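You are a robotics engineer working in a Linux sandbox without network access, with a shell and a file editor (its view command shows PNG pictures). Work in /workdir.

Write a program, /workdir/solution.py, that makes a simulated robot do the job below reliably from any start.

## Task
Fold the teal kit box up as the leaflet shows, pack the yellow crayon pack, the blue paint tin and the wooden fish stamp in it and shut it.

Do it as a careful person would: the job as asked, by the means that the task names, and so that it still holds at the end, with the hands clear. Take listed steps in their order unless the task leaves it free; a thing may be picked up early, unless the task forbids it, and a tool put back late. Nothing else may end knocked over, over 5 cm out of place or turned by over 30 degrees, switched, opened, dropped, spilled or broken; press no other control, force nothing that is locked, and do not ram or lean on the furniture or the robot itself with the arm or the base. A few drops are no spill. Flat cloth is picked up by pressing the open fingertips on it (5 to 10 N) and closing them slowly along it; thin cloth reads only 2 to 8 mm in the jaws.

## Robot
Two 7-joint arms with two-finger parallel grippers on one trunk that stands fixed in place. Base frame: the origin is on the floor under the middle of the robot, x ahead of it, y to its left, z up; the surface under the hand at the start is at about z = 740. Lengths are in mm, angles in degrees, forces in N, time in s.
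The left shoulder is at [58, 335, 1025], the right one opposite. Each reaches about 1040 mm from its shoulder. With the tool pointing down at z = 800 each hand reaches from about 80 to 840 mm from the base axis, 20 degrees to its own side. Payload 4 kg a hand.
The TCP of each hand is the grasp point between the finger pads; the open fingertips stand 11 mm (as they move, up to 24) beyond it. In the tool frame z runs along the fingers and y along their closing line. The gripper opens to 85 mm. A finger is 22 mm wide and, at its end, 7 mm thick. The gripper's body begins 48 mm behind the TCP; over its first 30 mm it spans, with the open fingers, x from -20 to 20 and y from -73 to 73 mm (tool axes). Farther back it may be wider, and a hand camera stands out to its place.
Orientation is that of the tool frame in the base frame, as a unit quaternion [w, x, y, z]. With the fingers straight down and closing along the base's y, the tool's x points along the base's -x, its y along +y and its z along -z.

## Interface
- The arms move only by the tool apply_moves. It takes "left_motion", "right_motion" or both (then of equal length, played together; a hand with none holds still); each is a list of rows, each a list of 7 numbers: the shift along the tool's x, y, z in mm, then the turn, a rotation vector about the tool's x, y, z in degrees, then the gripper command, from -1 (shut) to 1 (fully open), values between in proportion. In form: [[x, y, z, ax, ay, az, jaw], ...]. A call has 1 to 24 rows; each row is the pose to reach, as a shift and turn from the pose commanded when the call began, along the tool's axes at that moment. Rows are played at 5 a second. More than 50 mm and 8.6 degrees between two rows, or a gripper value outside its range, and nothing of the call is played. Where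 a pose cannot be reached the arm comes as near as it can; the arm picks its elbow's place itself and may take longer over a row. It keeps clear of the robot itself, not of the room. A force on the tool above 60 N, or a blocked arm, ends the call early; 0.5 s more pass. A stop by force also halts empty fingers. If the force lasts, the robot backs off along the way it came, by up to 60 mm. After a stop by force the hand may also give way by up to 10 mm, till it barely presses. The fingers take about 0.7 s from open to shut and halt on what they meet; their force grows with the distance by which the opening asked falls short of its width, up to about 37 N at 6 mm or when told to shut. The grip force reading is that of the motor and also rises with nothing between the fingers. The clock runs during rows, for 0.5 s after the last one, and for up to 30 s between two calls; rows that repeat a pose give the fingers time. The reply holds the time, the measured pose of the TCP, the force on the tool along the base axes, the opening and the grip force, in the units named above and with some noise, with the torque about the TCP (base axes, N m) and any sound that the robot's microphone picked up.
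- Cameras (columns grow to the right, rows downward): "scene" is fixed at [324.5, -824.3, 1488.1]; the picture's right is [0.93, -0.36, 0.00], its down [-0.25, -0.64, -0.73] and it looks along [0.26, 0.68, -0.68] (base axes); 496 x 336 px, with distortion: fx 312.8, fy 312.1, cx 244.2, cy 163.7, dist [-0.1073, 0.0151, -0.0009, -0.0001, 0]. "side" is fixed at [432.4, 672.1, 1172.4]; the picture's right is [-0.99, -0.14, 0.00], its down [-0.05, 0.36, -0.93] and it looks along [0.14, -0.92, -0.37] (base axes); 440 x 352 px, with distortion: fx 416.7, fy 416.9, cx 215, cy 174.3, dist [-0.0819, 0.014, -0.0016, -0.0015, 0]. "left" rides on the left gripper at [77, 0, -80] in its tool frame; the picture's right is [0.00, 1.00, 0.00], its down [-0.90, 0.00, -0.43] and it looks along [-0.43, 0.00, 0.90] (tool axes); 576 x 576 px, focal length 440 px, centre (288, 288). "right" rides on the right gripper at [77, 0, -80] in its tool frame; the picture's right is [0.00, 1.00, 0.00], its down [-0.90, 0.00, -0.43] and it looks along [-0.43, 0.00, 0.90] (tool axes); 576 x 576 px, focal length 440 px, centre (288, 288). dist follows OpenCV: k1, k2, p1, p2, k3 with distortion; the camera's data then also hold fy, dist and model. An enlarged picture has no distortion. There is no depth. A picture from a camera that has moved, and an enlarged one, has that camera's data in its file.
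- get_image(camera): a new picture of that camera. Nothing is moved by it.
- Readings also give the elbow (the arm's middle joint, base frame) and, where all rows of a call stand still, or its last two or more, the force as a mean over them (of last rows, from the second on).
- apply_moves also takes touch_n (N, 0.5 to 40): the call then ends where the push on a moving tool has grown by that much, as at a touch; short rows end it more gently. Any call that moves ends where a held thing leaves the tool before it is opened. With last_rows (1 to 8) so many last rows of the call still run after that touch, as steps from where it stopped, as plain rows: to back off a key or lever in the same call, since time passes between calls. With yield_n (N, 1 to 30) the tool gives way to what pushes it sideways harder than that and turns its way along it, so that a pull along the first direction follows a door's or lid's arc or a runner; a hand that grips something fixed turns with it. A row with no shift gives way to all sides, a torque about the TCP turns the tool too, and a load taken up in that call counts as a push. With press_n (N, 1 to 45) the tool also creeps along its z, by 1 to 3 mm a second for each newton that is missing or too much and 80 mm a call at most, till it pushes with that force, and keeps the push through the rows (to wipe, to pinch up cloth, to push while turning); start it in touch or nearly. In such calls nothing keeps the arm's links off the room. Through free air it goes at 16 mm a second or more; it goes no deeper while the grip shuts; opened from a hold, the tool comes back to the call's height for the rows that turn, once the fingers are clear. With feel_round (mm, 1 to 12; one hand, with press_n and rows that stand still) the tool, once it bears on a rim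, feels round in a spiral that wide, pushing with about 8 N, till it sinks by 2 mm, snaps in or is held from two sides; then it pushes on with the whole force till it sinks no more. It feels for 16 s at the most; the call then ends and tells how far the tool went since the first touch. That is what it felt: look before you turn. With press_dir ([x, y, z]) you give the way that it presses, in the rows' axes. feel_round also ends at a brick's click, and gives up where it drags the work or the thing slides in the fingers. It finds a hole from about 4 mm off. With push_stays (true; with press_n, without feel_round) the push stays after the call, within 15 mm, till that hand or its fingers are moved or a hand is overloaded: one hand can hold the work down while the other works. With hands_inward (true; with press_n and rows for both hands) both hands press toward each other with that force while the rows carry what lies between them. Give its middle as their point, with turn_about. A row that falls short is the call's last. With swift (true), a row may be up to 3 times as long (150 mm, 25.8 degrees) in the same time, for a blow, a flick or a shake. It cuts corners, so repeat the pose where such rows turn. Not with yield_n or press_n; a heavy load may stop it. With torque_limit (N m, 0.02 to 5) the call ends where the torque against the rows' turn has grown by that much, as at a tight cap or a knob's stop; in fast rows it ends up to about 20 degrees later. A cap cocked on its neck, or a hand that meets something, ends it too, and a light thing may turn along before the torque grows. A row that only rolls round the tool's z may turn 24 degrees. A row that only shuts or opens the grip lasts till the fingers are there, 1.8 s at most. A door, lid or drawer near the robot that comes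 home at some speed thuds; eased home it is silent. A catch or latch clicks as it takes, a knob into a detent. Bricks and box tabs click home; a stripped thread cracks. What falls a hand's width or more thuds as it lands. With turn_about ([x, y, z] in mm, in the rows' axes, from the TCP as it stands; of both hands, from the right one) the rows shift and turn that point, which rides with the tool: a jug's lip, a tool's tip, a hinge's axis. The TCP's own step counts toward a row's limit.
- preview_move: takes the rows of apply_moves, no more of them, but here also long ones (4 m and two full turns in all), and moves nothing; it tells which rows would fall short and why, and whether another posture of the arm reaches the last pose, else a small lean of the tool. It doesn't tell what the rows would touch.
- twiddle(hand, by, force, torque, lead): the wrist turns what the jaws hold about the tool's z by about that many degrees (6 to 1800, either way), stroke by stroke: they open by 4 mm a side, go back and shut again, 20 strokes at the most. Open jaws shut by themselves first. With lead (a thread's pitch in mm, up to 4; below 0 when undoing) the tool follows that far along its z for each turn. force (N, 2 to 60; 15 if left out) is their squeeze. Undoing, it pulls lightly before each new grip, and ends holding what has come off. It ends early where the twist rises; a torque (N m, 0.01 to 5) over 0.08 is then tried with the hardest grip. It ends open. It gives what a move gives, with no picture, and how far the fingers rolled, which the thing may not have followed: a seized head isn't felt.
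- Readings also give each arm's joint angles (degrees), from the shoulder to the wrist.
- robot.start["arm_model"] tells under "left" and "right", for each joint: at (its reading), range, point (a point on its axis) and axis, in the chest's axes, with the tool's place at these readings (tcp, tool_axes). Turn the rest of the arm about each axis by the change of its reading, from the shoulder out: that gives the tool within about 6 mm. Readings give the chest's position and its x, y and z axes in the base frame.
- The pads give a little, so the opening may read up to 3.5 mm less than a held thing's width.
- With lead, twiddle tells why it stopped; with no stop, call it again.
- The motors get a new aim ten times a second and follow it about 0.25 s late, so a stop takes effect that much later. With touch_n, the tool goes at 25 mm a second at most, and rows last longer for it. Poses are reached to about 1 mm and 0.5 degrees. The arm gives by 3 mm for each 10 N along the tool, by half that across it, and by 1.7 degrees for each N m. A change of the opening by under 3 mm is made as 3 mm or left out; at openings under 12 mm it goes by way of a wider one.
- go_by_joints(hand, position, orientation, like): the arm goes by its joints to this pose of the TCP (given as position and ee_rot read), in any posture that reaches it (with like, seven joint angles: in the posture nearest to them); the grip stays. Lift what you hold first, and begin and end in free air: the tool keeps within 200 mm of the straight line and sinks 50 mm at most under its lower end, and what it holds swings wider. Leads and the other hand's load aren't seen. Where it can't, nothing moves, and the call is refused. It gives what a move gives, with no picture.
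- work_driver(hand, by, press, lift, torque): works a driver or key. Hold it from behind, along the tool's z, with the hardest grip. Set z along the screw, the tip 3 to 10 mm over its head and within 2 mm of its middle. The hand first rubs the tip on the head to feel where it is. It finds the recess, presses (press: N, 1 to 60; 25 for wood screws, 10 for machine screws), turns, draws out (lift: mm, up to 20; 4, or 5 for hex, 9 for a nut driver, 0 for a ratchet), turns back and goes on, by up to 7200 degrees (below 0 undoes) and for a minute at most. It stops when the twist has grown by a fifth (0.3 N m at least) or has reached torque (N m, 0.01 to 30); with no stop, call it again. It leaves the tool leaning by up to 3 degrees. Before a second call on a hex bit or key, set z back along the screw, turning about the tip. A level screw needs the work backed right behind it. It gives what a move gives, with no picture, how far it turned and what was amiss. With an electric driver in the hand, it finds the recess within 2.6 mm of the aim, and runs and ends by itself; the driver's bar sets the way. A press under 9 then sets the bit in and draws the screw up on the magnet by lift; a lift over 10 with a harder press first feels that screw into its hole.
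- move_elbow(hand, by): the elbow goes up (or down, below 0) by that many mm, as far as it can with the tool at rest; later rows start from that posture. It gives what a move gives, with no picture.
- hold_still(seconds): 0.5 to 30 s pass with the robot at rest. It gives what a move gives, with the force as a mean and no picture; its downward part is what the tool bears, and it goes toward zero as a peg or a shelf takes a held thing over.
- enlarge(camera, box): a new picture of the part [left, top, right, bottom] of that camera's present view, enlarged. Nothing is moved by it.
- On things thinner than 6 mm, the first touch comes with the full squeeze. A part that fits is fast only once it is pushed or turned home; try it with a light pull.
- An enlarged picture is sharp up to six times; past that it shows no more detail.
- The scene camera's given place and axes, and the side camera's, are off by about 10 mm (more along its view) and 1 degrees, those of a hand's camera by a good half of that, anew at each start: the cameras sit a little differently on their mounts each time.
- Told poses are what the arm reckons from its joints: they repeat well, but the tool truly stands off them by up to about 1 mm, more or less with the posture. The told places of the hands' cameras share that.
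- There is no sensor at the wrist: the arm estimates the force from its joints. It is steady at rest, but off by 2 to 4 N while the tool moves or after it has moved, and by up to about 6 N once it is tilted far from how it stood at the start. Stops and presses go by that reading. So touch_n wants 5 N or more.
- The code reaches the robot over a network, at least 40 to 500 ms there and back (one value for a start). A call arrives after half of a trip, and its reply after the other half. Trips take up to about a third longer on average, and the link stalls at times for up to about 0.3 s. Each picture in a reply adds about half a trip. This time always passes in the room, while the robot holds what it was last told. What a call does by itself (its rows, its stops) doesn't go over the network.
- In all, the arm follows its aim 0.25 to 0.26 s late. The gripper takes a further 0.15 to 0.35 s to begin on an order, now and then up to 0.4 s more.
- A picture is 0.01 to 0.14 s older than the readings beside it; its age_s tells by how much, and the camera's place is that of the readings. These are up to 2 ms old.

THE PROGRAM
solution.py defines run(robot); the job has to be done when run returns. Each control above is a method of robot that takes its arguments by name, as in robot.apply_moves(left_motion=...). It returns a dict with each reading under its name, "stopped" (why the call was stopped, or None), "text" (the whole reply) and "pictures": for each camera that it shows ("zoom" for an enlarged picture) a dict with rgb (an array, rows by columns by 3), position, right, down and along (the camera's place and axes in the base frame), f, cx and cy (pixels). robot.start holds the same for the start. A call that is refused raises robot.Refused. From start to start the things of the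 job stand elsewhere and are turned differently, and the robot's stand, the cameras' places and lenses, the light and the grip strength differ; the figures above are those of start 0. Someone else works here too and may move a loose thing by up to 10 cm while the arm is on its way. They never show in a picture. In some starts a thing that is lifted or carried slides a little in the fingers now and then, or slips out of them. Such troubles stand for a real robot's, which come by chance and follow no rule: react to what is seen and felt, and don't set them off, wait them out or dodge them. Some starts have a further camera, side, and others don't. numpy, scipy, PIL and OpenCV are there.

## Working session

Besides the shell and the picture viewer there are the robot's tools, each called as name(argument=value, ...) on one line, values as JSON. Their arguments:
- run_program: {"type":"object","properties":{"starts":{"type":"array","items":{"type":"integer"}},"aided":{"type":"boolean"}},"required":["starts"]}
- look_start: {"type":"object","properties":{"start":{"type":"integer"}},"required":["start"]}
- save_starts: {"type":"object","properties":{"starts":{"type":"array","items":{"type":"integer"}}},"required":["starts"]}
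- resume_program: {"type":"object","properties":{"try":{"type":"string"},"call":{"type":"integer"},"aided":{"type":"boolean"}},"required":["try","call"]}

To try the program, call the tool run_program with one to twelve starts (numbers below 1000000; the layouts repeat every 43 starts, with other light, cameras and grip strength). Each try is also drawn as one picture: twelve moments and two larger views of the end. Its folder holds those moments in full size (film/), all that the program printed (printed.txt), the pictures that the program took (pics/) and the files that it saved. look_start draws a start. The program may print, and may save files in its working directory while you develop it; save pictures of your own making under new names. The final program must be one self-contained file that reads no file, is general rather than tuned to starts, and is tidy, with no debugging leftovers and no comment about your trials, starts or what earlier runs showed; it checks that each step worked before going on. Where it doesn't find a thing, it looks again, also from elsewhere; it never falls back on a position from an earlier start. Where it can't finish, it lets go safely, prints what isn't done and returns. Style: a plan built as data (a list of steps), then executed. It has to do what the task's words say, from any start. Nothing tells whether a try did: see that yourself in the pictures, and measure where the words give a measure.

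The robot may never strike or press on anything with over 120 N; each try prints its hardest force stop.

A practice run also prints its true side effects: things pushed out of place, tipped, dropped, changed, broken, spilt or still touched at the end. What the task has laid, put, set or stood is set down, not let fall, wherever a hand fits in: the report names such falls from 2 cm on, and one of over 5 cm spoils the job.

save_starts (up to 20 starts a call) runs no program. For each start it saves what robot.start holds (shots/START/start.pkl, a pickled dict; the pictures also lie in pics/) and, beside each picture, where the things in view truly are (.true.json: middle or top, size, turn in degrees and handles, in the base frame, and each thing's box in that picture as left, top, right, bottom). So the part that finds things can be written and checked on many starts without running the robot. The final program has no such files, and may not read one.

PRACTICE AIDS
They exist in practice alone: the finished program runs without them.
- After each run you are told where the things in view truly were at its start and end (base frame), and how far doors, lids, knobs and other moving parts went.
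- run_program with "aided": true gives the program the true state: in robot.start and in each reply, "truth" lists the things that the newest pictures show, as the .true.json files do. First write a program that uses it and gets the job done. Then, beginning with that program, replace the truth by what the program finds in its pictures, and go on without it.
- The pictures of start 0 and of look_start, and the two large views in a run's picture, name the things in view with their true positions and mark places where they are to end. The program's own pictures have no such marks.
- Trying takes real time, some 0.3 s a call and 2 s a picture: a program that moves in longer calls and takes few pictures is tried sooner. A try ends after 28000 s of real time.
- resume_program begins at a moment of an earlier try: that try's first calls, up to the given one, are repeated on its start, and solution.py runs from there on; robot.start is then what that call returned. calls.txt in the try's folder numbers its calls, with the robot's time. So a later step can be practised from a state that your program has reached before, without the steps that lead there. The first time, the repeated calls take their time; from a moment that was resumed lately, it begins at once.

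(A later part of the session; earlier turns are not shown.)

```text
truly, at the end (base frame, mm): teal kit box middle [487.0, -127.0, 741.0], turned 180.0 degrees; yellow crayon pack middle [624.0, 174.0, 757.0], turned -87.0 degrees; teal kit box inside top [487.0, -129.0, 743.0], turned 180.0 degrees; blue paint tin middle [539.0, 172.0, 757.0], turned -87.0 degrees; wooden fish stamp middle [458.0, 167.0, 758.0], turned -90.0 degrees; goods board middle [538.0, 173.0, 744.0], turned -88.0 degrees; teal kit box inner wall middle [487.0, 55.0, 741.0], turned to -0.0 degrees (shut 90.0, open 0.0); teal kit box wall top middle [487.0, 26.0, 741.0], turned to -0.0 degrees (shut 90.0, open 0.0); teal kit box right lid wing middle [377.0, -372.0, 741.0], turned to 0.0 degrees (shut 90.0, open 0.0); teal kit box lid flap middle [485.0, -482.0, 741.0], turned to 0.0 degrees (shut 90.0, open 0.0); teal kit box lid middle [485.0, -369.0, 741.0], turned to 0.0 degrees (shut 90.0, open 0.0); teal kit box front wall middle [487.0, -4.0, 741.0], turned to -0.0 degrees (shut 90.0, open 0.0); teal kit box right front ear middle [369.0, -4.0, 741.0], turned to -0.0 degrees (shut 90.0, open 0.0); teal kit box left lid wing middle [593.0, -373.0, 741.0], turned to 0.0 degrees (shut 90.0, open 0.0); teal kit box left front ear middle [605.0, -5.0, 741.0], turned to -0.0 degrees (shut 90.0, open 0.0); teal kit box back wall middle [486.0, -251.0, 741.0], turned to -0.0 degrees (shut 90.0, open 0.0)
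truly, parts that move: teal kit box inner wall turns from 90 (shut) to 0 (open) degrees: -0 at the start, -0 to -0 on the way, -0 at the end; teal kit box right side turns from 90 (shut) to 0 (open) degrees: -0 at the start, -0 to -0 on the way, -0 at the end; teal kit box wall top turns from 90 (shut) to 0 (open) degrees: -0 at the start, -0 to -0 on the way, -0 at the end; teal kit box back wall turns from 90 (shut) to 0 (open) degrees: -0 at the start, -0 to -0 on the way, -0 at the end; teal kit box right back ear turns from 90 (shut) to 0 (open) degrees: 0 at the start, 0 to 0 on the way, 0 at the end; teal kit box front wall turns from 90 (shut) to 0 (open) degrees: -0 at the start, -0 to -0 on the way, -0 at the end; teal kit box right front ear turns from 90 (shut) to 0 (open) degrees: -0 at the start, -0 to -0 on the way, -0 at the end; teal kit box left side turns from 90 (shut) to 0 (open) degrees: 0 at the start, 0 to 0 on the way, 0 at the end
    [109] 277   l:[-31.5 295.6  68. ] F[ 1.8  0.7 -0.8] g49  box[-0.2  1.4] 0.1 TEXT['stopped in row 5 (left hand): the held thing left the tool; the commanded pose is now the measured one']
fish stamp the move was stopped: stopped in row 5 (left hand): the held thing left the tool; the commanded pose is now the measured one

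start 106: the program ran to its end; ended at 287 s after 116 calls; force stops 0; side effects: none; picture: runs/061_start106/film.png
truly, at the start (base frame, mm): teal kit box middle [644.0, -91.0, 741.0], turned -180.0 degrees; yellow crayon pack middle [729.0, 226.0, 757.0], turned -90.0 degrees; teal kit box inside top [644.0, -92.0, 743.0], turned -180.0 degrees; blue paint tin middle [644.0, 226.0, 757.0], turned -90.0 degrees; wooden fish stamp middle [561.0, 226.0, 758.0], turned -90.0 degrees; teal kit box right side middle [526.0, -91.0, 741.0], turned to 0.0 degrees (shut 90.0, open 0.0); teal kit box right front ear middle [526.0, 32.0, 741.0], turned to -0.0 degrees (shut 90.0, open 0.0); teal kit box right back ear middle [526.0, -213.0, 741.0], turned to 0.0 degrees (shut 90.0, open 0.0); teal kit box front wall middle [644.0, 33.0, 741.0], turned to -0.0 degrees (shut 90.0, open 0.0); teal kit box back wall middle [644.0, -214.0, 741.0], turned to -0.0 degrees (shut 90.0, open 0.0); teal kit box wall top middle [644.0, 63.0, 741.0], turned to -0.0 degrees (shut 90.0, open 0.0); goods board middle [644.0, 226.0, 744.0], turned -90.0 degrees; teal kit box right lid wing middle [536.0, -336.0, 741.0], turned to 0.0 degrees (shut 90.0, open 0.0); teal kit box inner wall middle [644.0, 92.0, 741.0], turned to -0.0 degrees (shut 90.0, open 0.0); teal kit box lid middle [644.0, -332.0, 741.0], turned to 0.0 degrees (shut 90.0, open 0.0); teal kit box left side middle [762.0, -91.0, 741.0], turned to 0.0 degrees (shut 90.0, open 0.0)
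truly, at the end (base frame, mm): teal kit box middle [644.0, -91.0, 741.0], turned -180.0 degrees; yellow crayon pack middle [731.0, 226.0, 757.0], turned -90.0 degrees; teal kit box inside top [644.0, -92.0, 743.0], turned -180.0 degrees; blue paint tin middle [645.0, 226.0, 757.0], turned -90.0 degrees; wooden fish stamp middle [562.0, 227.0, 758.0], turned -91.0 degrees; goods board middle [644.0, 227.0, 744.0], turned -90.0 degrees; teal kit box inner wall middle [644.0, 92.0, 741.0], turned to -0.0 degrees (shut 90.0, open 0.0); teal kit box wall top middle [644.0, 63.0, 741.0], turned to -0.0 degrees (shut 90.0, open 0.0); teal kit box right front ear middle [526.0, 32.0, 741.0], turned to -0.0 degrees (shut 90.0, open 0.0); teal kit box right lid wing middle [536.0, -336.0, 741.0], turned to 0.0 degrees (shut 90.0, open 0.0); teal kit box lid flap middle [644.0, -445.0, 741.0], turned to 0.0 degrees (shut 90.0, open 0.0); teal kit box lid middle [644.0, -332.0, 741.0], turned to 0.0 degrees (shut 90.0, open 0.0); teal kit box front wall middle [644.0, 33.0, 741.0], turned to -0.0 degrees (shut 90.0, open 0.0); teal kit box left lid wing middle [752.0, -335.0, 741.0], turned to 0.0 degrees (shut 90.0, open 0.0); teal kit box back wall middle [644.0, -214.0, 741.0], turned to -0.0 degrees (shut 90.0, open 0.0); teal kit box right back ear middle [526.0, -213.0, 741.0], turned to 0.0 degrees (shut 90.0, open 0.0)
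truly, parts that move: teal kit box right side turns from 90 (shut) to 0 (open) degrees: 0 at the start, 0 to 0 on the way, 0 at the end; teal kit box right front ear turns from 90 (shut) to 0 (open) degrees: -0 at the start, -0 to -0 on the way, -0 at the end; teal kit box right back ear turns from 90 (shut) to 0 (open) degrees: 0 at the start, 0 to 0 on the way, 0 at the end; teal kit box front wall turns from 90 (shut) to 0 (open) degrees: -0 at the start, -0 to -0 on the way, -0 at the end; teal kit box back wall turns from 90 (shut) to 0 (open) degrees: -0 at the start, -0 to -0 on the way, -0 at the end; teal kit box wall top turns from 90 (shut) to 0 (open) degrees: -0 at the start, -0 to -0 on the way, -0 at the end; teal kit box right lid wing turns from 90 (shut) to 0 (open) degrees: 0 at the start, 0 to 0 on the way, 0 at the end; teal kit box inner wall turns from 90 (shut) to 0 (open) degrees: -0 at the start, -0 to -0 on the way, -0 at the end

start 107: the program ran to its end; ended at 289 s after 116 calls; force stops 0; side effects: none; picture: runs/061_start107/film.png
truly, at the start (base frame, mm): teal kit box middle [617.0, -91.0, 741.0], turned 175.0 degrees; yellow crayon pack middle [693.0, 243.0, 757.0], turned -89.0 degrees; teal kit box inside top [617.0, -92.0, 743.0], turned 175.0 degrees; blue paint tin middle [608.0, 242.0, 757.0], turned -89.0 degrees; wooden fish stamp middle [525.0, 241.0, 758.0], turned -89.0 degrees; goods board middle [608.0, 242.0, 744.0], turned -89.0 degrees; teal kit box right side middle [499.0, -81.0, 741.0], turned to 0.0 degrees (shut 90.0, open 0.0); teal kit box right back ear middle [489.0, -203.0, 741.0], turned to 0.0 degrees (shut 90.0, open 0.0); teal kit box inner wall middle [632.0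, 91.0, 741.0], turned to -0.0 degrees (shut 90.0, open 0.0); teal kit box back wall middle [607.0, -214.0, 741.0], turned to -0.0 degrees (shut 90.0, open 0.0); teal kit box right front ear middle [510.0, 41.0, 741.0], turned to -0.0 degrees (shut 90.0, open 0.0); teal kit box right lid wing middle [489.0, -326.0, 741.0], turned to 0.0 degrees (shut 90.0, open 0.0); teal kit box wall top middle [630.0, 62.0, 741.0], turned to -0.0 degrees (shut 90.0, open 0.0); teal kit box front wall middle [627.0, 32.0, 741.0], turned to -0.0 degrees (shut 90.0, open 0.0); teal kit box lid middle [597.0, -331.0, 741.0], turned to 0.0 degrees (shut 90.0, open 0.0)
truly, at the end (base frame, mm): teal kit box middle [617.0, -91.0, 741.0], turned 175.0 degrees; yellow crayon pack middle [694.0, 244.0, 757.0], turned -90.0 degrees; teal kit box inside top [617.0, -92.0, 743.0], turned 175.0 degrees; blue paint tin middle [610.0, 243.0, 757.0], turned -90.0 degrees; wooden fish stamp middle [526.0, 243.0, 758.0], turned -91.0 degrees; goods board middle [609.0, 242.0, 744.0], turned -89.0 degrees; teal kit box inner wall middle [632.0, 91.0, 741.0], turned to -0.0 degrees (shut 90.0, open 0.0); teal kit box lid flap middle [587.0, -444.0, 741.0], turned to 0.0 degrees (shut 90.0, open 0.0); teal kit box right front ear middle [510.0, 41.0, 741.0], turned to -0.0 degrees (shut 90.0, open 0.0); teal kit box lid middle [597.0, -331.0, 741.0], turned to 0.0 degrees (shut 90.0, open 0.0); teal kit box wall top middle [630.0, 62.0, 741.0], turned to -0.0 degrees (shut 90.0, open 0.0); teal kit box right lid wing middle [489.0, -326.0, 741.0], turned to 0.0 degrees (shut 90.0, open 0.0); teal kit box front wall middle [627.0, 32.0, 741.0], turned to -0.0 degrees (shut 90.0, open 0.0); teal kit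 box left lid wing middle [704.0, -344.0, 741.0], turned to 0.0 degrees (shut 90.0, open 0.0); teal kit box back wall middle [607.0, -214.0, 741.0], turned to -0.0 degrees (shut 90.0, open 0.0); teal kit box right back ear middle [489.0, -203.0, 741.0], turned to 0.0 degrees (shut 90.0, open 0.0)
truly, parts that move: teal kit box right side turns from 90 (shut) to 0 (open) degrees: 0 at the start, 0 to 0 on the way, 0 at the end; teal kit box right back ear turns from 90 (shut) to 0 (open) degrees: 0 at the start, 0 to 0 on the way, 0 at the end; teal kit box inner wall turns from 90 (shut) to 0 (open) degrees: -0 at the start, -0 to -0 on the way, -0 at the end; teal kit box back wall turns from 90 (shut) to 0 (open) degrees: -0 at the start, -0 to -0 on the way, -0 at the end; teal kit box right front ear turns from 90 (shut) to 0 (open) degrees: -0 at the start, -0 to -0 on the way, -0 at the end; teal kit box right lid wing turns from 90 (shut) to 0 (open) degrees: 0 at the start, 0 to 0 on the way, 0 at the end; teal kit box wall top turns from 90 (shut) to 0 (open) degrees: -0 at the start, -0 to -0 on the way, -0 at the end; teal kit box front wall turns from 90 (shut) to 0 (open) degrees: -0 at the start, -0 to -0 on the way, -0 at the end

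start 108: the program ran to its end; ended at 282 s after 124 calls; force stops 0; side effects: none; picture: runs/061_start108/film.png
truly, at the start (base frame, mm): teal kit box middle [602.0, -109.0, 741.0], turned 148.0 degrees; yellow crayon pack middle [680.0, 229.0, 757.0], turned -82.0 degrees; teal kit box inside top [601.0, -110.0, 743.0], turned 148.0 degrees; blue paint tin middle [596.0, 217.0, 757.0], turned -82.0 degrees; wooden fish stamp middle [514.0, 205.0, 758.0], turned -82.0 degrees; goods board middle [596.0, 217.0, 744.0], turned -82.0 degrees; teal kit box right back ear middle [436.0, -149.0, 741.0], turned to 0.0 degrees (shut 90.0, open 0.0); teal kit box right side middle [502.0, -46.0, 741.0], turned to 0.0 degrees (shut 90.0, open 0.0); teal kit box right front ear middle [567.0, 58.0, 741.0], turned to -0.0 degrees (shut 90.0, open 0.0); teal kit box back wall middle [536.0, -213.0, 741.0], turned to -0.0 degrees (shut 90.0, open 0.0); teal kit box right lid wing middle [379.0, -258.0, 741.0], turned to 0.0 degrees (shut 90.0, open 0.0); teal kit box lid middle [472.0, -313.0, 741.0], turned to -0.0 degrees (shut 90.0, open 0.0); teal kit box front wall middle [667.0, -5.0, 741.0], turned to -0.0 degrees (shut 90.0, open 0.0); teal kit box inner wall middle [699.0, 46.0, 741.0], turned to 0.0 degrees (shut 90.0, open 0.0); teal kit box left back ear middle [636.0, -275.0, 741.0], turned to 0.0 degrees (shut 90.0, open 0.0); teal kit box wall top middle [683.0, 21.0, 741.0], turned to -0.0 degrees (shut 90.0, open 0.0)
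truly, at the end (base frame, mm): teal kit box middle [602.0, -109.0, 741.0], turned 148.0 degrees; yellow crayon pack middle [679.0, 229.0, 757.0], turned -81.0 degrees; teal kit box inside top [601.0, -110.0, 743.0], turned 148.0 degrees; blue paint tin middle [596.0, 217.0, 757.0], turned -81.0 degrees; wooden fish stamp middle [513.0, 208.0, 758.0], turned -83.0 degrees; goods board middle [596.0, 218.0, 744.0], turned -82.0 degrees; teal kit box right front ear middle [567.0, 58.0, 741.0], turned to -0.0 degrees (shut 90.0, open 0.0); teal kit box left lid wing middle [562.0, -373.0, 741.0], turned to 0.0 degrees (shut 90.0, open 0.0); teal kit box lid middle [472.0, -313.0, 741.0], turned to -0.0 degrees (shut 90.0, open 0.0); teal kit box lid flap middle [412.0, -408.0, 741.0], turned to 0.0 degrees (shut 90.0, open 0.0); teal kit box inner wall middle [699.0, 46.0, 741.0], turned to 0.0 degrees (shut 90.0, open 0.0); teal kit box left back ear middle [636.0, -275.0, 741.0], turned to 0.0 degrees (shut 90.0, open 0.0); teal kit box wall top middle [683.0, 21.0, 741.0], turned to -0.0 degrees (shut 90.0, open 0.0); teal kit box right side middle [502.0, -46.0, 741.0], turned to 0.0 degrees (shut 90.0, open 0.0); teal kit box front wall middle [667.0, -5.0, 741.0], turned to -0.0 degrees (shut 90.0, open 0.0); teal kit box back wall middle [536.0, -213.0, 741.0], turned to -0.0 degrees (shut 90.0, open 0.0)
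truly, parts that move: teal kit box right back ear turns from 90 (shut) to 0 (open) degrees: 0 at the start, 0 to 0 on the way, 0 at the end; teal kit box right side turns from 90 (shut) to 0 (open) degrees: 0 at the start, 0 to 0 on the way, 0 at the end; teal kit box right front ear turns from 90 (shut) to 0 (open) degrees: -0 at the start, -0 to -0 on the way, -0 at the end; teal kit box back wall turns from 90 (shut) to 0 (open) degrees: -0 at the start, -0 to -0 on the way, -0 at the end; teal kit box right lid wing turns from 90 (shut) to 0 (open) degrees: 0 at the start, 0 to 0 on the way, 0 at the end; teal kit box lid turns from 90 (shut) to 0 (open) degrees: -0 at the start, -0 to -0 on the way, -0 at the end; teal kit box front wall turns from 90 (shut) to 0 (open) degrees: -0 at the start, -0 to -0 on the way, -0 at the end; teal kit box inner wall turns from 90 (shut) to 0 (open) degrees: 0 at the start, 0 to 0 on the way, 0 at the end
paint tin [-0.   0.   0.4  0. ] [0.4 0.5 7.1 0. ] [-0.3  0.5  6.8  0. ]

start 109: the program ran to its end; ended at 295 s after 116 calls; force stops 0; side effects: none; picture: runs/061_start109/film.png
truly, at the start (base frame, mm): teal kit box middle [552.0, -100.0, 741.0], turned 173.0 degrees; yellow crayon pack middle [619.0, 197.0, 757.0], turned -93.0 degrees; teal kit box inside top [552.0, -102.0, 743.0], turned 173.0 degrees; blue paint tin middle [534.0, 202.0, 757.0], turned -93.0 degrees; wooden fish stamp middle [451.0, 206.0, 758.0], turned -93.0 degrees; teal kit box right side middle [434.0, -87.0, 741.0], turned to 0.0 degrees (shut 90.0, open 0.0); teal kit box right back ear middle [421.0, -208.0, 741.0], turned to 0.0 degrees (shut 90.0, open 0.0); teal kit box right front ear middle [449.0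, 35.0, 741.0], turned to -0.0 degrees (shut 90.0, open 0.0); teal kit box back wall middle [538.0, -222.0, 741.0], turned to -0.0 degrees (shut 90.0, open 0.0); teal kit box front wall middle [566.0, 23.0, 741.0], turned to -0.0 degrees (shut 90.0, open 0.0); teal kit box wall top middle [569.0, 52.0, 741.0], turned to -0.0 degrees (shut 90.0, open 0.0); teal kit box inner wall middle [573.0, 81.0, 741.0], turned to -0.0 degrees (shut 90.0, open 0.0); teal kit box left side middle [669.0, -113.0, 741.0], turned to 0.0 degrees (shut 90.0, open 0.0); goods board middle [534.0, 202.0, 744.0], turned -93.0 degrees; teal kit box right lid wing middle [417.0, -331.0, 741.0], turned to 0.0 degrees (shut 90.0, open 0.0); teal kit box left back ear middle [655.0, -235.0, 741.0], turned to 0.0 degrees (shut 90.0, open 0.0)
truly, at the end (base frame, mm): teal kit box middle [552.0, -100.0, 741.0], turned 173.0 degrees; yellow crayon pack middle [617.0, 197.0, 757.0], turned -93.0 degrees; teal kit box inside top [552.0, -102.0, 743.0], turned 173.0 degrees; blue paint tin middle [534.0, 202.0, 757.0], turned -93.0 degrees; wooden fish stamp middle [453.0, 209.0, 758.0], turned -92.0 degrees; goods board middle [534.0, 202.0, 744.0], turned -93.0 degrees; teal kit box right front ear middle [449.0, 35.0, 741.0], turned to -0.0 degrees (shut 90.0, open 0.0); teal kit box inner wall middle [573.0, 81.0, 741.0], turned to -0.0 degrees (shut 90.0, open 0.0); teal kit box wall top middle [569.0, 52.0, 741.0], turned to -0.0 degrees (shut 90.0, open 0.0); teal kit box lid flap middle [512.0, -452.0, 741.0], turned to 0.0 degrees (shut 90.0, open 0.0); teal kit box lid middle [524.0, -340.0, 741.0], turned to 0.0 degrees (shut 90.0, open 0.0); teal kit box right lid wing middle [417.0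, -331.0, 741.0], turned to 0.0 degrees (shut 90.0, open 0.0); teal kit box front wall middle [566.0, 23.0, 741.0], turned to -0.0 degrees (shut 90.0, open 0.0); teal kit box left lid wing middle [631.0, -355.0, 741.0], turned to 0.0 degrees (shut 90.0, open 0.0); teal kit box back wall middle [538.0, -222.0, 741.0], turned to -0.0 degrees (shut 90.0, open 0.0); teal kit box right back ear middle [421.0, -208.0, 741.0], turned to 0.0 degrees (shut 90.0, open 0.0)
truly, parts that move: teal kit box right side turns from 90 (shut) to 0 (open) degrees: 0 at the start, 0 to 0 on the way, 0 at the end; teal kit box right back ear turns from 90 (shut) to 0 (open) degrees: 0 at the start, 0 to 0 on the way, 0 at the end; teal kit box right front ear turns from 90 (shut) to 0 (open) degrees: -0 at the start, -0 to -0 on the way, -0 at the end; teal kit box back wall turns from 90 (shut) to 0 (open) degrees: -0 at the start, -0 to -0 on the way, -0 at the end; teal kit box front wall turns from 90 (shut) to 0 (open) degrees: -0 at the start, -0 to -0 on the way, -0 at the end; teal kit box wall top turns from 90 (shut) to 0 (open) degrees: -0 at the start, -0 to -0 on the way, -0 at the end; teal kit box inner wall turns from 90 (shut) to 0 (open) degrees: -0 at the start, -0 to -0 on the way, -0 at the end; teal kit box left side turns from 90 (shut) to 0 (open) degrees: 0 at the start, 0 to 0 on the way, 0 at the end
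fish stamp [-0.6  1.2  0.6  0. ] [-1.1  0.2  6.4  4. ] [-0.9  0.3  6.1  4. ]
```

```bash
cd /workdir; ls; ls dev dev/src; wc -l dev/src/*.py; cat dev/build.sh
```

```text
dev
pics
runs
shots
solution.py
start0
dev:
__pycache__
build.sh
e1.py
e2.py
expbase.py
expbuild.sh
g1.py
g2.py
g3.py
geo.py
k1.py
k2.py
k3.py
k4.py
k5.py
kin.py
last.sh
lib.py
m.png
m2.png
mont.py
r002.png
r007.png
rect.py
rep.sh
src
st.py
sub.py
summ.py
t1.py
t2.py
t3.py
tail.py
top.py
v1.py
vis.py
x1.py
x2.py
x3.py

dev/src:
a_model.py
b_vision.py
c_goods.py
d_arms.py
e_job.py
  138 dev/src/a_model.py
  180 dev/src/b_vision.py
   83 dev/src/c_goods.py
  128 dev/src/d_arms.py
  661 dev/src/e_job.py
 1190 total
#!/bin/bash
# build.sh [final | stop-title]
cd /workdir
python3 - "$@" <<'P'
import sys,glob
s='\n\n\n'.join(open(f).read().strip('\n') for f in sorted(glob.glob('dev/src/*.py')))+'\n'
a=sys.argv[1] if len(sys.argv)>1 else ''
if a!='final': s+=open('dev/tail.py').read()+f'STOP={a!r}\n'
open('solution.py','w').write(s); compile(s,'solution.py','exec'); print(s.count('\n'),'lines')
P
```

```bash
cd /workdir; cat dev/src/e_job.py | head -420
```

```text
# ---------------------------------------------------------------- working at the box

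def lookout(x, y, z, axes):
    """A station from which an open hand looks: how it is held, and its place in the box frame."""
    return Finger(axes, np.zeros(3), OPEN), vec(x, y, z)


OVER = lookout(0, 53, 260, lean(yaw=-90))
BEHIND = lookout(-60, -300, 220, lean(-25))
ASIDE = lookout(-60, 300, 220, lean(25))
AHEAD = lookout(-20, 195, 220, lean(20))
ACROSS = lookout(-60, 100, 200, lean(yaw=90))
ROOM = Frame(0, 0, 0)


class Job:
    """What is known of the box, and the moves and looks that the steps are made of."""

    def __init__(self, robot):
        self.robot, self.arms = robot, Arms(robot)
        self.frame = None
        self.angles = {}        # of the creases
        self.loose = set()      # the creases that are measured at each look
        self.mounts = {}
        self.views = {}
        self.berth = None       # where the box is being slid to
        self.set_down = set()   # the goods that were carried all the way to their places

    def at(self, hand, finger, place, frame=None):
        """The aim that brings the finger's point to a place in the box frame, or in the given frame."""
        frame = frame or self.frame
        point = frame.to_base(place)
        axes = reaching(hand, point, frame.axes @ finger.axes, finger.point)
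        return Aim(point - axes @ finger.point, axes, finger.gap)

    def tip(self, hand, finger):
        place, axes, _ = self.arms.measured(hand)
        return self.frame.from_base(place + axes @ finger.point)

    def trace(self, hand, finger, places, stride=40.0, rest=0):
        self.arms.move({hand: [self.at(hand, finger, place) for place in places] + [STAY] * rest}, stride)

    def descend(self, hand, finger, place, height=75.0, frame=None):
        """Go over a place and come down to it gently."""
        self.arms.move({hand: [self.at(hand, finger, vec(*place[:2], height), frame)]})
        self.arms.catch_up(hand)
        aim = self.at(hand, finger, place, frame)
        if self.arms.move({hand: [aim]}, 10, touch=12) or self.arms.measured(hand).place[2] > aim.place[2] + 5:
            raise Trouble(f"something is in the way of the {hand} hand")

    def hold(self, hand, spot, to_y, force):
        """Pin the card with one hand, and see with the other that it lies where it was last seen."""
        other, station = (RIGHT, BEHIND) if hand == LEFT else (LEFT, ASIDE)
        finger = fingertip(lean(to_y))
        self.stand({other: station, hand: (finger, vec(*spot, 120))})
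        self.descend(hand, finger, vec(*spot, CARD + 11), 50)
        wanted = self.arms.force(hand) + force * Z
        self.trace(hand, finger, [vec(*spot, CARD + 1 - 0.5 * force)], 6, rest=1)
        for _ in range(3):
            self.arms.bear(hand, wanted)
        frame, _, share = fit_box([self.view(other)], self.frame, self.angles)
        if share < 0.25 or math.dist(frame[:2], self.frame[:2]) > 12:
            raise Trouble("the box has moved")

    def clear(self):
        """Let go of the card and raise both hands."""
        for hand in SHOULDERS:
            place, axes, gap = self.arms.measured(hand)
            if gap > self.arms.aim[hand].gap + 1.5:
                self.arms.grip(hand, min(gap + 20, OPEN))
            if place[2] < TABLE + 150:
                back = place + 20 * (Z - axes[:, 2])
                way = [place, place + 4 * Z, back, vec(*back[:2], TABLE + 170)]
                self.arms.approach(hand, [Aim(point) for point in way], 30)

    def stand(self, stations, frame=None):
        """Send hands to stations round the box, one after the other. Stations keep to the robot's axes."""
        frame = (frame or self.frame)._replace(yaw=0)
        for hand, station in stations.items():
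            self.arms.approach(hand, [self.at(hand, *station, frame)])

    def view(self, camera):
        picture = self.robot.get_image(camera=camera)["pictures"][camera]
        self.views[camera] = View(picture, camera, self.mounts.get(camera, np.zeros(6)))
        return self.views[camera]

    def look(self, *questions, station=OVER):
        """Measure the box's place and creases. A question lists the states that some creases may now be in."""
        self.clear()
        for place in (station, station, BEHIND if station is OVER else OVER, station):
            self.stand({LEFT: ASIDE, RIGHT: place})
            views = [self.view(RIGHT), self.view(LEFT)]
            before = self.frame
            fits = [self.measure(views, before, questions)]
            if fits[0][2] < 0.5:
                fits.append(self.measure(views, search_box(views, self.angles, before, 130, 36), questions))
            frame, angles, share = max(fits, key=lambda fit: fit[2])
            if share < 0.3:
                self.frame = search_box(views + [self.view("scene")], self.angles, before, 250, 36)
                continue
            self.frame, self.angles = frame, angles
            if place is station and math.dist(frame[:2], before[:2]) < 40:
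                return
        raise Trouble("the box is not to be seen")

    def measure(self, views, frame, questions):
        angles = dict(self.angles)
        for states in questions:
            angles.update(likeliest(views, frame, angles, states))
        return fit_box(views, frame, angles, sorted(self.loose))


# ---------------------------------------------------------------- bringing the box within reach

WORK_X = 490.0


def survey(job):
    """Find the blank, and learn from it how the hands' cameras sit on their mounts."""
    for hand in (RIGHT, LEFT):
        with suppress(job.robot.Refused):
            job.arms.unfold(hand)
    views = [job.view(camera) for camera in ("scene", LEFT, RIGHT)]
    job.frame, job.mounts = search_box(views, {}, Frame(550, -100, 0), 350, 60), {}
    views = []
    for stations in ({RIGHT: BEHIND, LEFT: ACROSS}, {LEFT: ASIDE, RIGHT: OVER}):
        job.stand(stations)
        views += [job.view(RIGHT), job.view(LEFT)]
    job.frame = search_box(views, {}, job.frame, 130, 12)
    job.frame, _, share = fit_box(views, job.frame, {}, calibrate=True, reaches=(20, 14, 8, 4, 3))
    if share < 0.6:
        raise Trouble("the pictures of the blank do not agree")
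    job.mounts = {view.camera: view.mount for view in views}


def surveyed(job):
    return bool(job.mounts)


def table_edge(job, least):
    """The first x from least on at which the right hand feels the table, beyond the end of the lid."""
    finger, y = fingertip(lean(), x=-11), job.frame.y - 440
    job.descend(RIGHT, finger, vec(least, y, 6), frame=ROOM)
    for x in np.arange(least, job.frame.x, 15):
        if job.arms.move({RIGHT: [job.at(RIGHT, finger, vec(x, y, -6), ROOM)]}, 3, touch=7):
            job.clear()
            return x
        job.arms.move({RIGHT: [job.at(RIGHT, finger, vec(x + on, y, 6), ROOM) for on in (0, 15)]})
    raise Trouble("the table's edge was not found")


def free_to(job, x):
    """The y up to which the table is clear ahead of the front wall, if the box lies at this x."""
    job.stand({LEFT: ASIDE}, job.frame._replace(x=x))
    view = job.view(LEFT)
    ys = job.frame.y + np.arange(100, 372, 2.0)
    taken = is_foreign(*np.moveaxis(view.from_above(view.rgb, x + np.arange(-85, 110, 2.0), ys, 6), 2, 0))
    taken = cv2.morphologyEx(taken.astype(np.uint8), cv2.MORPH_OPEN, np.ones((5, 5), np.uint8)).any(axis=0)
    return ys[taken].min(initial=ys[-1])


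def slide(job, room, most_y):
    """Pull the box by its near side till it lies square to the robot, with so much room ahead of its middle."""
    x = job.berth.x if job.berth else table_edge(job, min(job.frame.x, WORK_X) - 110) + 110
    job.berth = Frame(x, min(free_to(job, x) - room, most_y), 0)
    if berthed(job):
        return
    finger, spot = fingertip(lean(yaw=-90), 36), vec(-93, -35, 28)
    job.descend(RIGHT, finger, spot)
    if job.arms.grip(RIGHT, 0) < 1.5:
        raise Trouble("the near side was missed")
    job.arms.move({RIGHT: [job.at(RIGHT, finger, spot, job.berth)._replace(gap=0), STAY]}, 10)
    job.frame = job.berth


def berthed(job, *_):
    off = np.subtract(job.frame, job.berth or math.inf)
    return abs(off[0]) < 10 and -20 < off[1] < 8 and abs(off[2]) < 3


def slid(job, *_):
    job.look()
    return berthed(job)


# ---------------------------------------------------------------- folding

def rim(hinge, out, length, angle):
    """The point so far from a crease on the outer face of a panel that stands at this angle."""
    return hinge + length * (cos(angle) * out + sin(angle) * Z) - CARD / 2 * (cos(angle) * Z - sin(angle) * out)


def behind_rim(hinge, out, length, angle):
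    """Where a fingertip pushes a panel over: under its rim while it rises, on its face once it is past upright."""
    if angle > 90:
        return rim(hinge, out, length - 12, angle)
    place = rim(hinge, out, length - np.interp(angle, (40, 80), (6, 0)), angle)
    return vec(*place[:2], max(place[2] - 12, 1.5))


def butt(job, hand, finger, edge, out, push):
    """Push a finger against the rim of a flat panel. It bears on the table, or it would ride up over the card.

    Where the panel overhangs the table, the finger stays just high enough not to catch the table's edge.
    """
    start = vec(*(edge + 6 * out)[:2], -3.5)
    job.descend(hand, finger, start + 10 * Z, 65)
    job.trace(hand, finger, [start], 4, rest=1)
    if job.tip(hand, finger)[2] < -1.8:
        start[2] = 0.6
    job.trace(hand, finger, [start, start - 6 * out, start - (6 + push) * out], 4, rest=1)


# its length; the finger that pries it up, with its force; the finger that pushes it over; how far it is
# overbent so that it springs back to about upright; the least angle at which it may then stand
Fold = namedtuple("Fold", "length pry force push overbend least")
FAR_EDGE, NEAR_EDGE = fingertip(lean(), x=11), fingertip(lean(), x=-11)
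FOLDS = {
    "far side": Fold(53.5, FAR_EDGE, 17, FAR_EDGE, 165, 78),
    "near side": Fold(53.5, NEAR_EDGE, 17, NEAR_EDGE, 165, 78),
    "far wing": Fold(45.5, FAR_EDGE, 20, FAR_EDGE, 165, 87),
    "near wing": Fold(45.5, NEAR_EDGE, 20, NEAR_EDGE, 165, 87),
    "flap": Fold(45.0, fingertip(lean(-10), 30, y=-15), 19, fingertip(lean(-15), y=7, back=1.3), 136, 65),
}


def pry(job, name):
    """Push on the rim of a flat panel till the card is about to slide, and lift it by friction."""
    length, finger, force = FOLDS[name][:3]
    hinge, out = PANELS[name].hinge, PANELS[name].out
    butt(job, RIGHT, finger, rim(hinge, out, length, 0), out, 0.6 * force)
    depth, lack = 0.65 * force, 2.0
    while lack >= 2 and depth < 26:
        depth = min(depth + lack, 26)
        job.trace(RIGHT, finger, [rim(hinge, out, length - depth, 0) + 0.5 * Z], 3, rest=1)
        lack = force - job.arms.force(RIGHT) @ job.frame.axes @ out
    slipped = length - (job.tip(RIGHT, finger) - hinge) @ out
    if depth - slipped < 5:
        raise Trouble(f"the finger rode up over the {name}")
    job.frame = Frame(*job.frame.to_base(-slipped * out)[:2], job.frame.yaw)
    job.trace(RIGHT, finger, [rim(hinge, out, length - np.interp(a, (35, 56), (depth - slipped, 8)), a) - Z
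                              for a in np.linspace(5, 56, 14)] + [rim(hinge, out, length + 8, 56)], 6)


def bend(job, name):
    """Get behind a short panel, prying it up if it lies flat, and overbend it."""
    length, _, _, finger, overbend, _ = FOLDS[name]
    hinge, out = PANELS[name].hinge, PANELS[name].out
    job.loose.add(name)
    if job.angles.get(name, 0) < 15:
        pry(job, name)
    outside = rim(hinge, out, length + 6, 0)
    job.descend(RIGHT, finger, outside + 7.5 * Z, 65)
    job.trace(RIGHT, finger, [outside + 2.5 * Z]
              + [behind_rim(hinge, out, length, a) for a in np.linspace(12, overbend, 20)])
    job.arms.wait(3.5)
    back = [behind_rim(hinge, out, length, a) for a in np.linspace(overbend, 60, 6)]
    job.trace(RIGHT, finger, back + [vec(*back[-1][:2], 85)], 16)


def unbent(job, names):
    return [name for name in names if job.angles.get(name, 0) < FOLDS[name].least]


def fold(job, names, hold):
    job.hold(LEFT, *hold)
    for name in unbent(job, names):
        bend(job, name)


def ear_states(job, names):
    """Ears may get bent outward as their side is overbent."""
    ears = [ear for ear, p in PANELS.items() if p.parent in names and job.angles.get(ear, 0) < 60]
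    return [[{ear: angle} for angle in (-35, -15, 0)] for ear in ears]


def stand_up(job, names, _):
    questions = [[{name: angle} for angle in (85, 70, 55, 25, 0)] for name in names if name != "flap"]
    if "flap" in names:
        job.look([{"flap": angle} for angle in (85, 70, 55, 25, 0)], station=BEHIND)
        job.loose.discard("flap")
    job.look(*questions, *ear_states(job, names))
    return not unbent(job, names)


def untucked(job, names):
    return [name for name in names if job.angles.get(name, 0) < 60]


def tuck_ear(job, hand, finger, name):
    """Swing an ear in round its upright crease, well past square."""
    hinge = PANELS[name].hinge
    sx, sy = np.sign(hinge[:2])

    def behind_ear(angle):
        along, off = vec(-sx * sin(angle), sy * cos(angle)), vec(sx * cos(angle), sy * sin(angle))
        clearance = CARD / 2 + np.abs(off) @ (11, 7.5, 0)
        return vec(91.5 * sx, hinge[1], np.interp(angle, (20, 100), (8, 22))) + 42 * along + clearance * off

    job.descend(hand, finger, behind_ear(-65))
    job.trace(hand, finger, [behind_ear(a) for a in np.linspace(-55, 165, 21)])
    job.arms.wait(3.5)
    job.trace(hand, finger, [behind_ear(a) for a in np.linspace(150, 70, 5)] + [vec(*behind_ear(70)[:2], 80)])


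def tuck_ears(job, names, hand):
    if hand == LEFT:
        job.hold(RIGHT, (0, -25), -28, 30)
    else:
        job.hold(LEFT, (0, 20), 35, 30)
    for name in untucked(job, names):
        tuck_ear(job, hand, fingertip(lean(15 if hand == LEFT else -10)), name)


def tucked(job, names, _):
    job.look(*([{name: angle} for angle in (90, 20, 0, -35)] for name in names))
    return not untucked(job, names)


FRONT = 111.8   # from the front crease to the rim of the inner wall, lying flat
STRIP = ("front wall", "wall top", "inner wall")
LOCKED = dict(zip(STRIP, (90, 82, 98)))
STRIP_STATES = [dict(zip(STRIP, angles)) for angles in (
    (45, 15, 0), (33, 20, 0), (20, 15, 5), (55, 30, 10), (52, 56, 35), (70, 60, 45), (0, 6, 0), (0, 0, 0))]


def square_sides(job):
    """Push both sides upright, which brings the tops of the front ears down level."""
    for sx in (1, -1):
        finger = fingertip(lean(15), x=11 * sx)
        job.descend(LEFT, finger, vec(112 * sx, 50, 40))
        job.trace(LEFT, finger, [vec(x * sx, 50, 40) for x in (100, 94, 88, 88, 88, 88, 94, 108)]
                  + [vec(108 * sx, 50, 100)])


def raise_front(job):
    """Pry the front strip up by its rim and bend it past upright, so that a finger can get behind it."""
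    hinge, pad = PANELS["front wall"].hinge, fingertip(lean(10), 46, y=23)
    butt(job, LEFT, pad, rim(hinge, Y, FRONT, 0), Y, 13)
    job.trace(LEFT, pad, [rim(hinge, Y, FRONT - np.interp(a, (0, 30, 70), (12, 14, 4)), a)
                          - np.interp(a, (0, 70), (1, 14)) * Z for a in 100 * np.linspace(0, 1, 22) ** 1.4], rest=2)
    job.trace(LEFT, pad, [rim(hinge, Y, FRONT + 15, 100)], 8)
    job.stand({LEFT: AHEAD})
    job.angles.update(likeliest([job.view(LEFT)], job.frame, job.angles, STRIP_STATES))


def roll_front(job):
    """Roll the front strip over the ears, then pinch it and rock it till its tabs click into the base."""
    hinge, arms, gap = PANELS["front wall"].hinge, job.arms, 42

    def outer(to_y, place):
        return job.at(LEFT, fingertip(lean(to_y), gap, y=-gap / 2 - 7, back=1.3), place)

    def inner(to_y, y, z):
        return job.at(LEFT, fingertip(lean(to_y), gap, y=-gap / 2), vec(0, y, z))

    def pinching(to_y, width):
        return job.at(LEFT, Finger(lean(to_y), 6 * Z, 0), vec(0, 98 - width / 2, 28))

    if job.angles["wall top"] < 45:
        arms.move({LEFT: [outer(8, vec(0, 200, 150)), outer(8, vec(0, 200, 52))]
                   + [outer(8, rim(hinge, Y, FRONT - 4, a) - 11 * Z) for a in np.linspace(36, 90, 12)] + [STAY]})
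        arms.move({LEFT: [outer(8 + a / 7.5, rim(hinge + WALL * Z, Y, 44, 90 + a)) for a in np.linspace(5, 90, 18)]})
    else:
        arms.move({LEFT: [inner(20, 100, 120)]})
        arms.move({LEFT: [inner(20, 95, 60), inner(20, 65, 55)]}, 5)
    arms.move({LEFT: [inner(*stage) for stage in (
        (14, 58, 45), (8, 58, 35), (0, 58, 22), (0, 66, 16), (0, 76, 11))] + [STAY] * 2}, 3)
    clicks = arms.clicks
    arms.move({LEFT: [pinching(0, 26)] + [STAY] * 3})
    if arms.measured(LEFT).gap < 6:
        raise Trouble("the front strip was missed")
    for to_y in (-9, 9) * 6:
        arms.move({LEFT: [pinching(to_y, arms.measured(LEFT).gap)] + [STAY] * 3})
        if arms.clicks >= clicks + 2:
            break
    arms.move({LEFT: [pinching(0, arms.measured(LEFT).gap)] + [STAY] * 2})


def lock_front(job):
    job.hold(RIGHT, (0, -45), -28, 30)
    square_sides(job)
    job.angles.update({"far side": 90, "near side": 90})
    for _ in range(5):
        if job.angles.get("front wall", 0) < 25:
            raise_front(job)
    if job.angles["front wall"] < 25:
        raise Trouble("the front strip keeps slipping off the finger")
    roll_front(job)


def front_locked(job):
    job.loose.clear()
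    job.look([LOCKED] + STRIP_STATES)
    return job.angles["front wall"] == LOCKED["front wall"]


def slope(angle):
    return vec(0, -cos(angle), sin(angle))


def on_lid(wall, lid, along, inward=0.0):
    """The point so far along the lid and off its inner face, with the back wall and the lid at these angles."""
    return PANELS["back wall"].hinge + WALL * slope(wall) + along * slope(wall + lid) + inward * slope(wall + lid + 90)


def raise_back(job):
    """Take the lid by its near wing and stand the back wall up, which leaves it raised off the table."""
    job.hold(LEFT, (20, -30), 28, 25)
    job.loose = {"back wall", "lid"}

    def on_wing(wall, gap, inward=20.5):
        lid = -wall / 9
        return job.at(RIGHT, fingertip(lean(wall + lid - 50, -90), gap), on_lid(wall, lid, 115, inward) - 87 * X)

    job.arms.move({RIGHT: [on_wing(0, 40, 130)]})
    job.arms.catch_up(RIGHT)
    if job.arms.move({RIGHT: [on_wing(0, 40)]}, 10, touch=12) or job.arms.grip(RIGHT, 0) < 1:
        raise Trouble("the wing was missed")
    job.arms.move({RIGHT: [on_wing(wall, 0) for wall in np.linspace(6, 90, 15)]})
```

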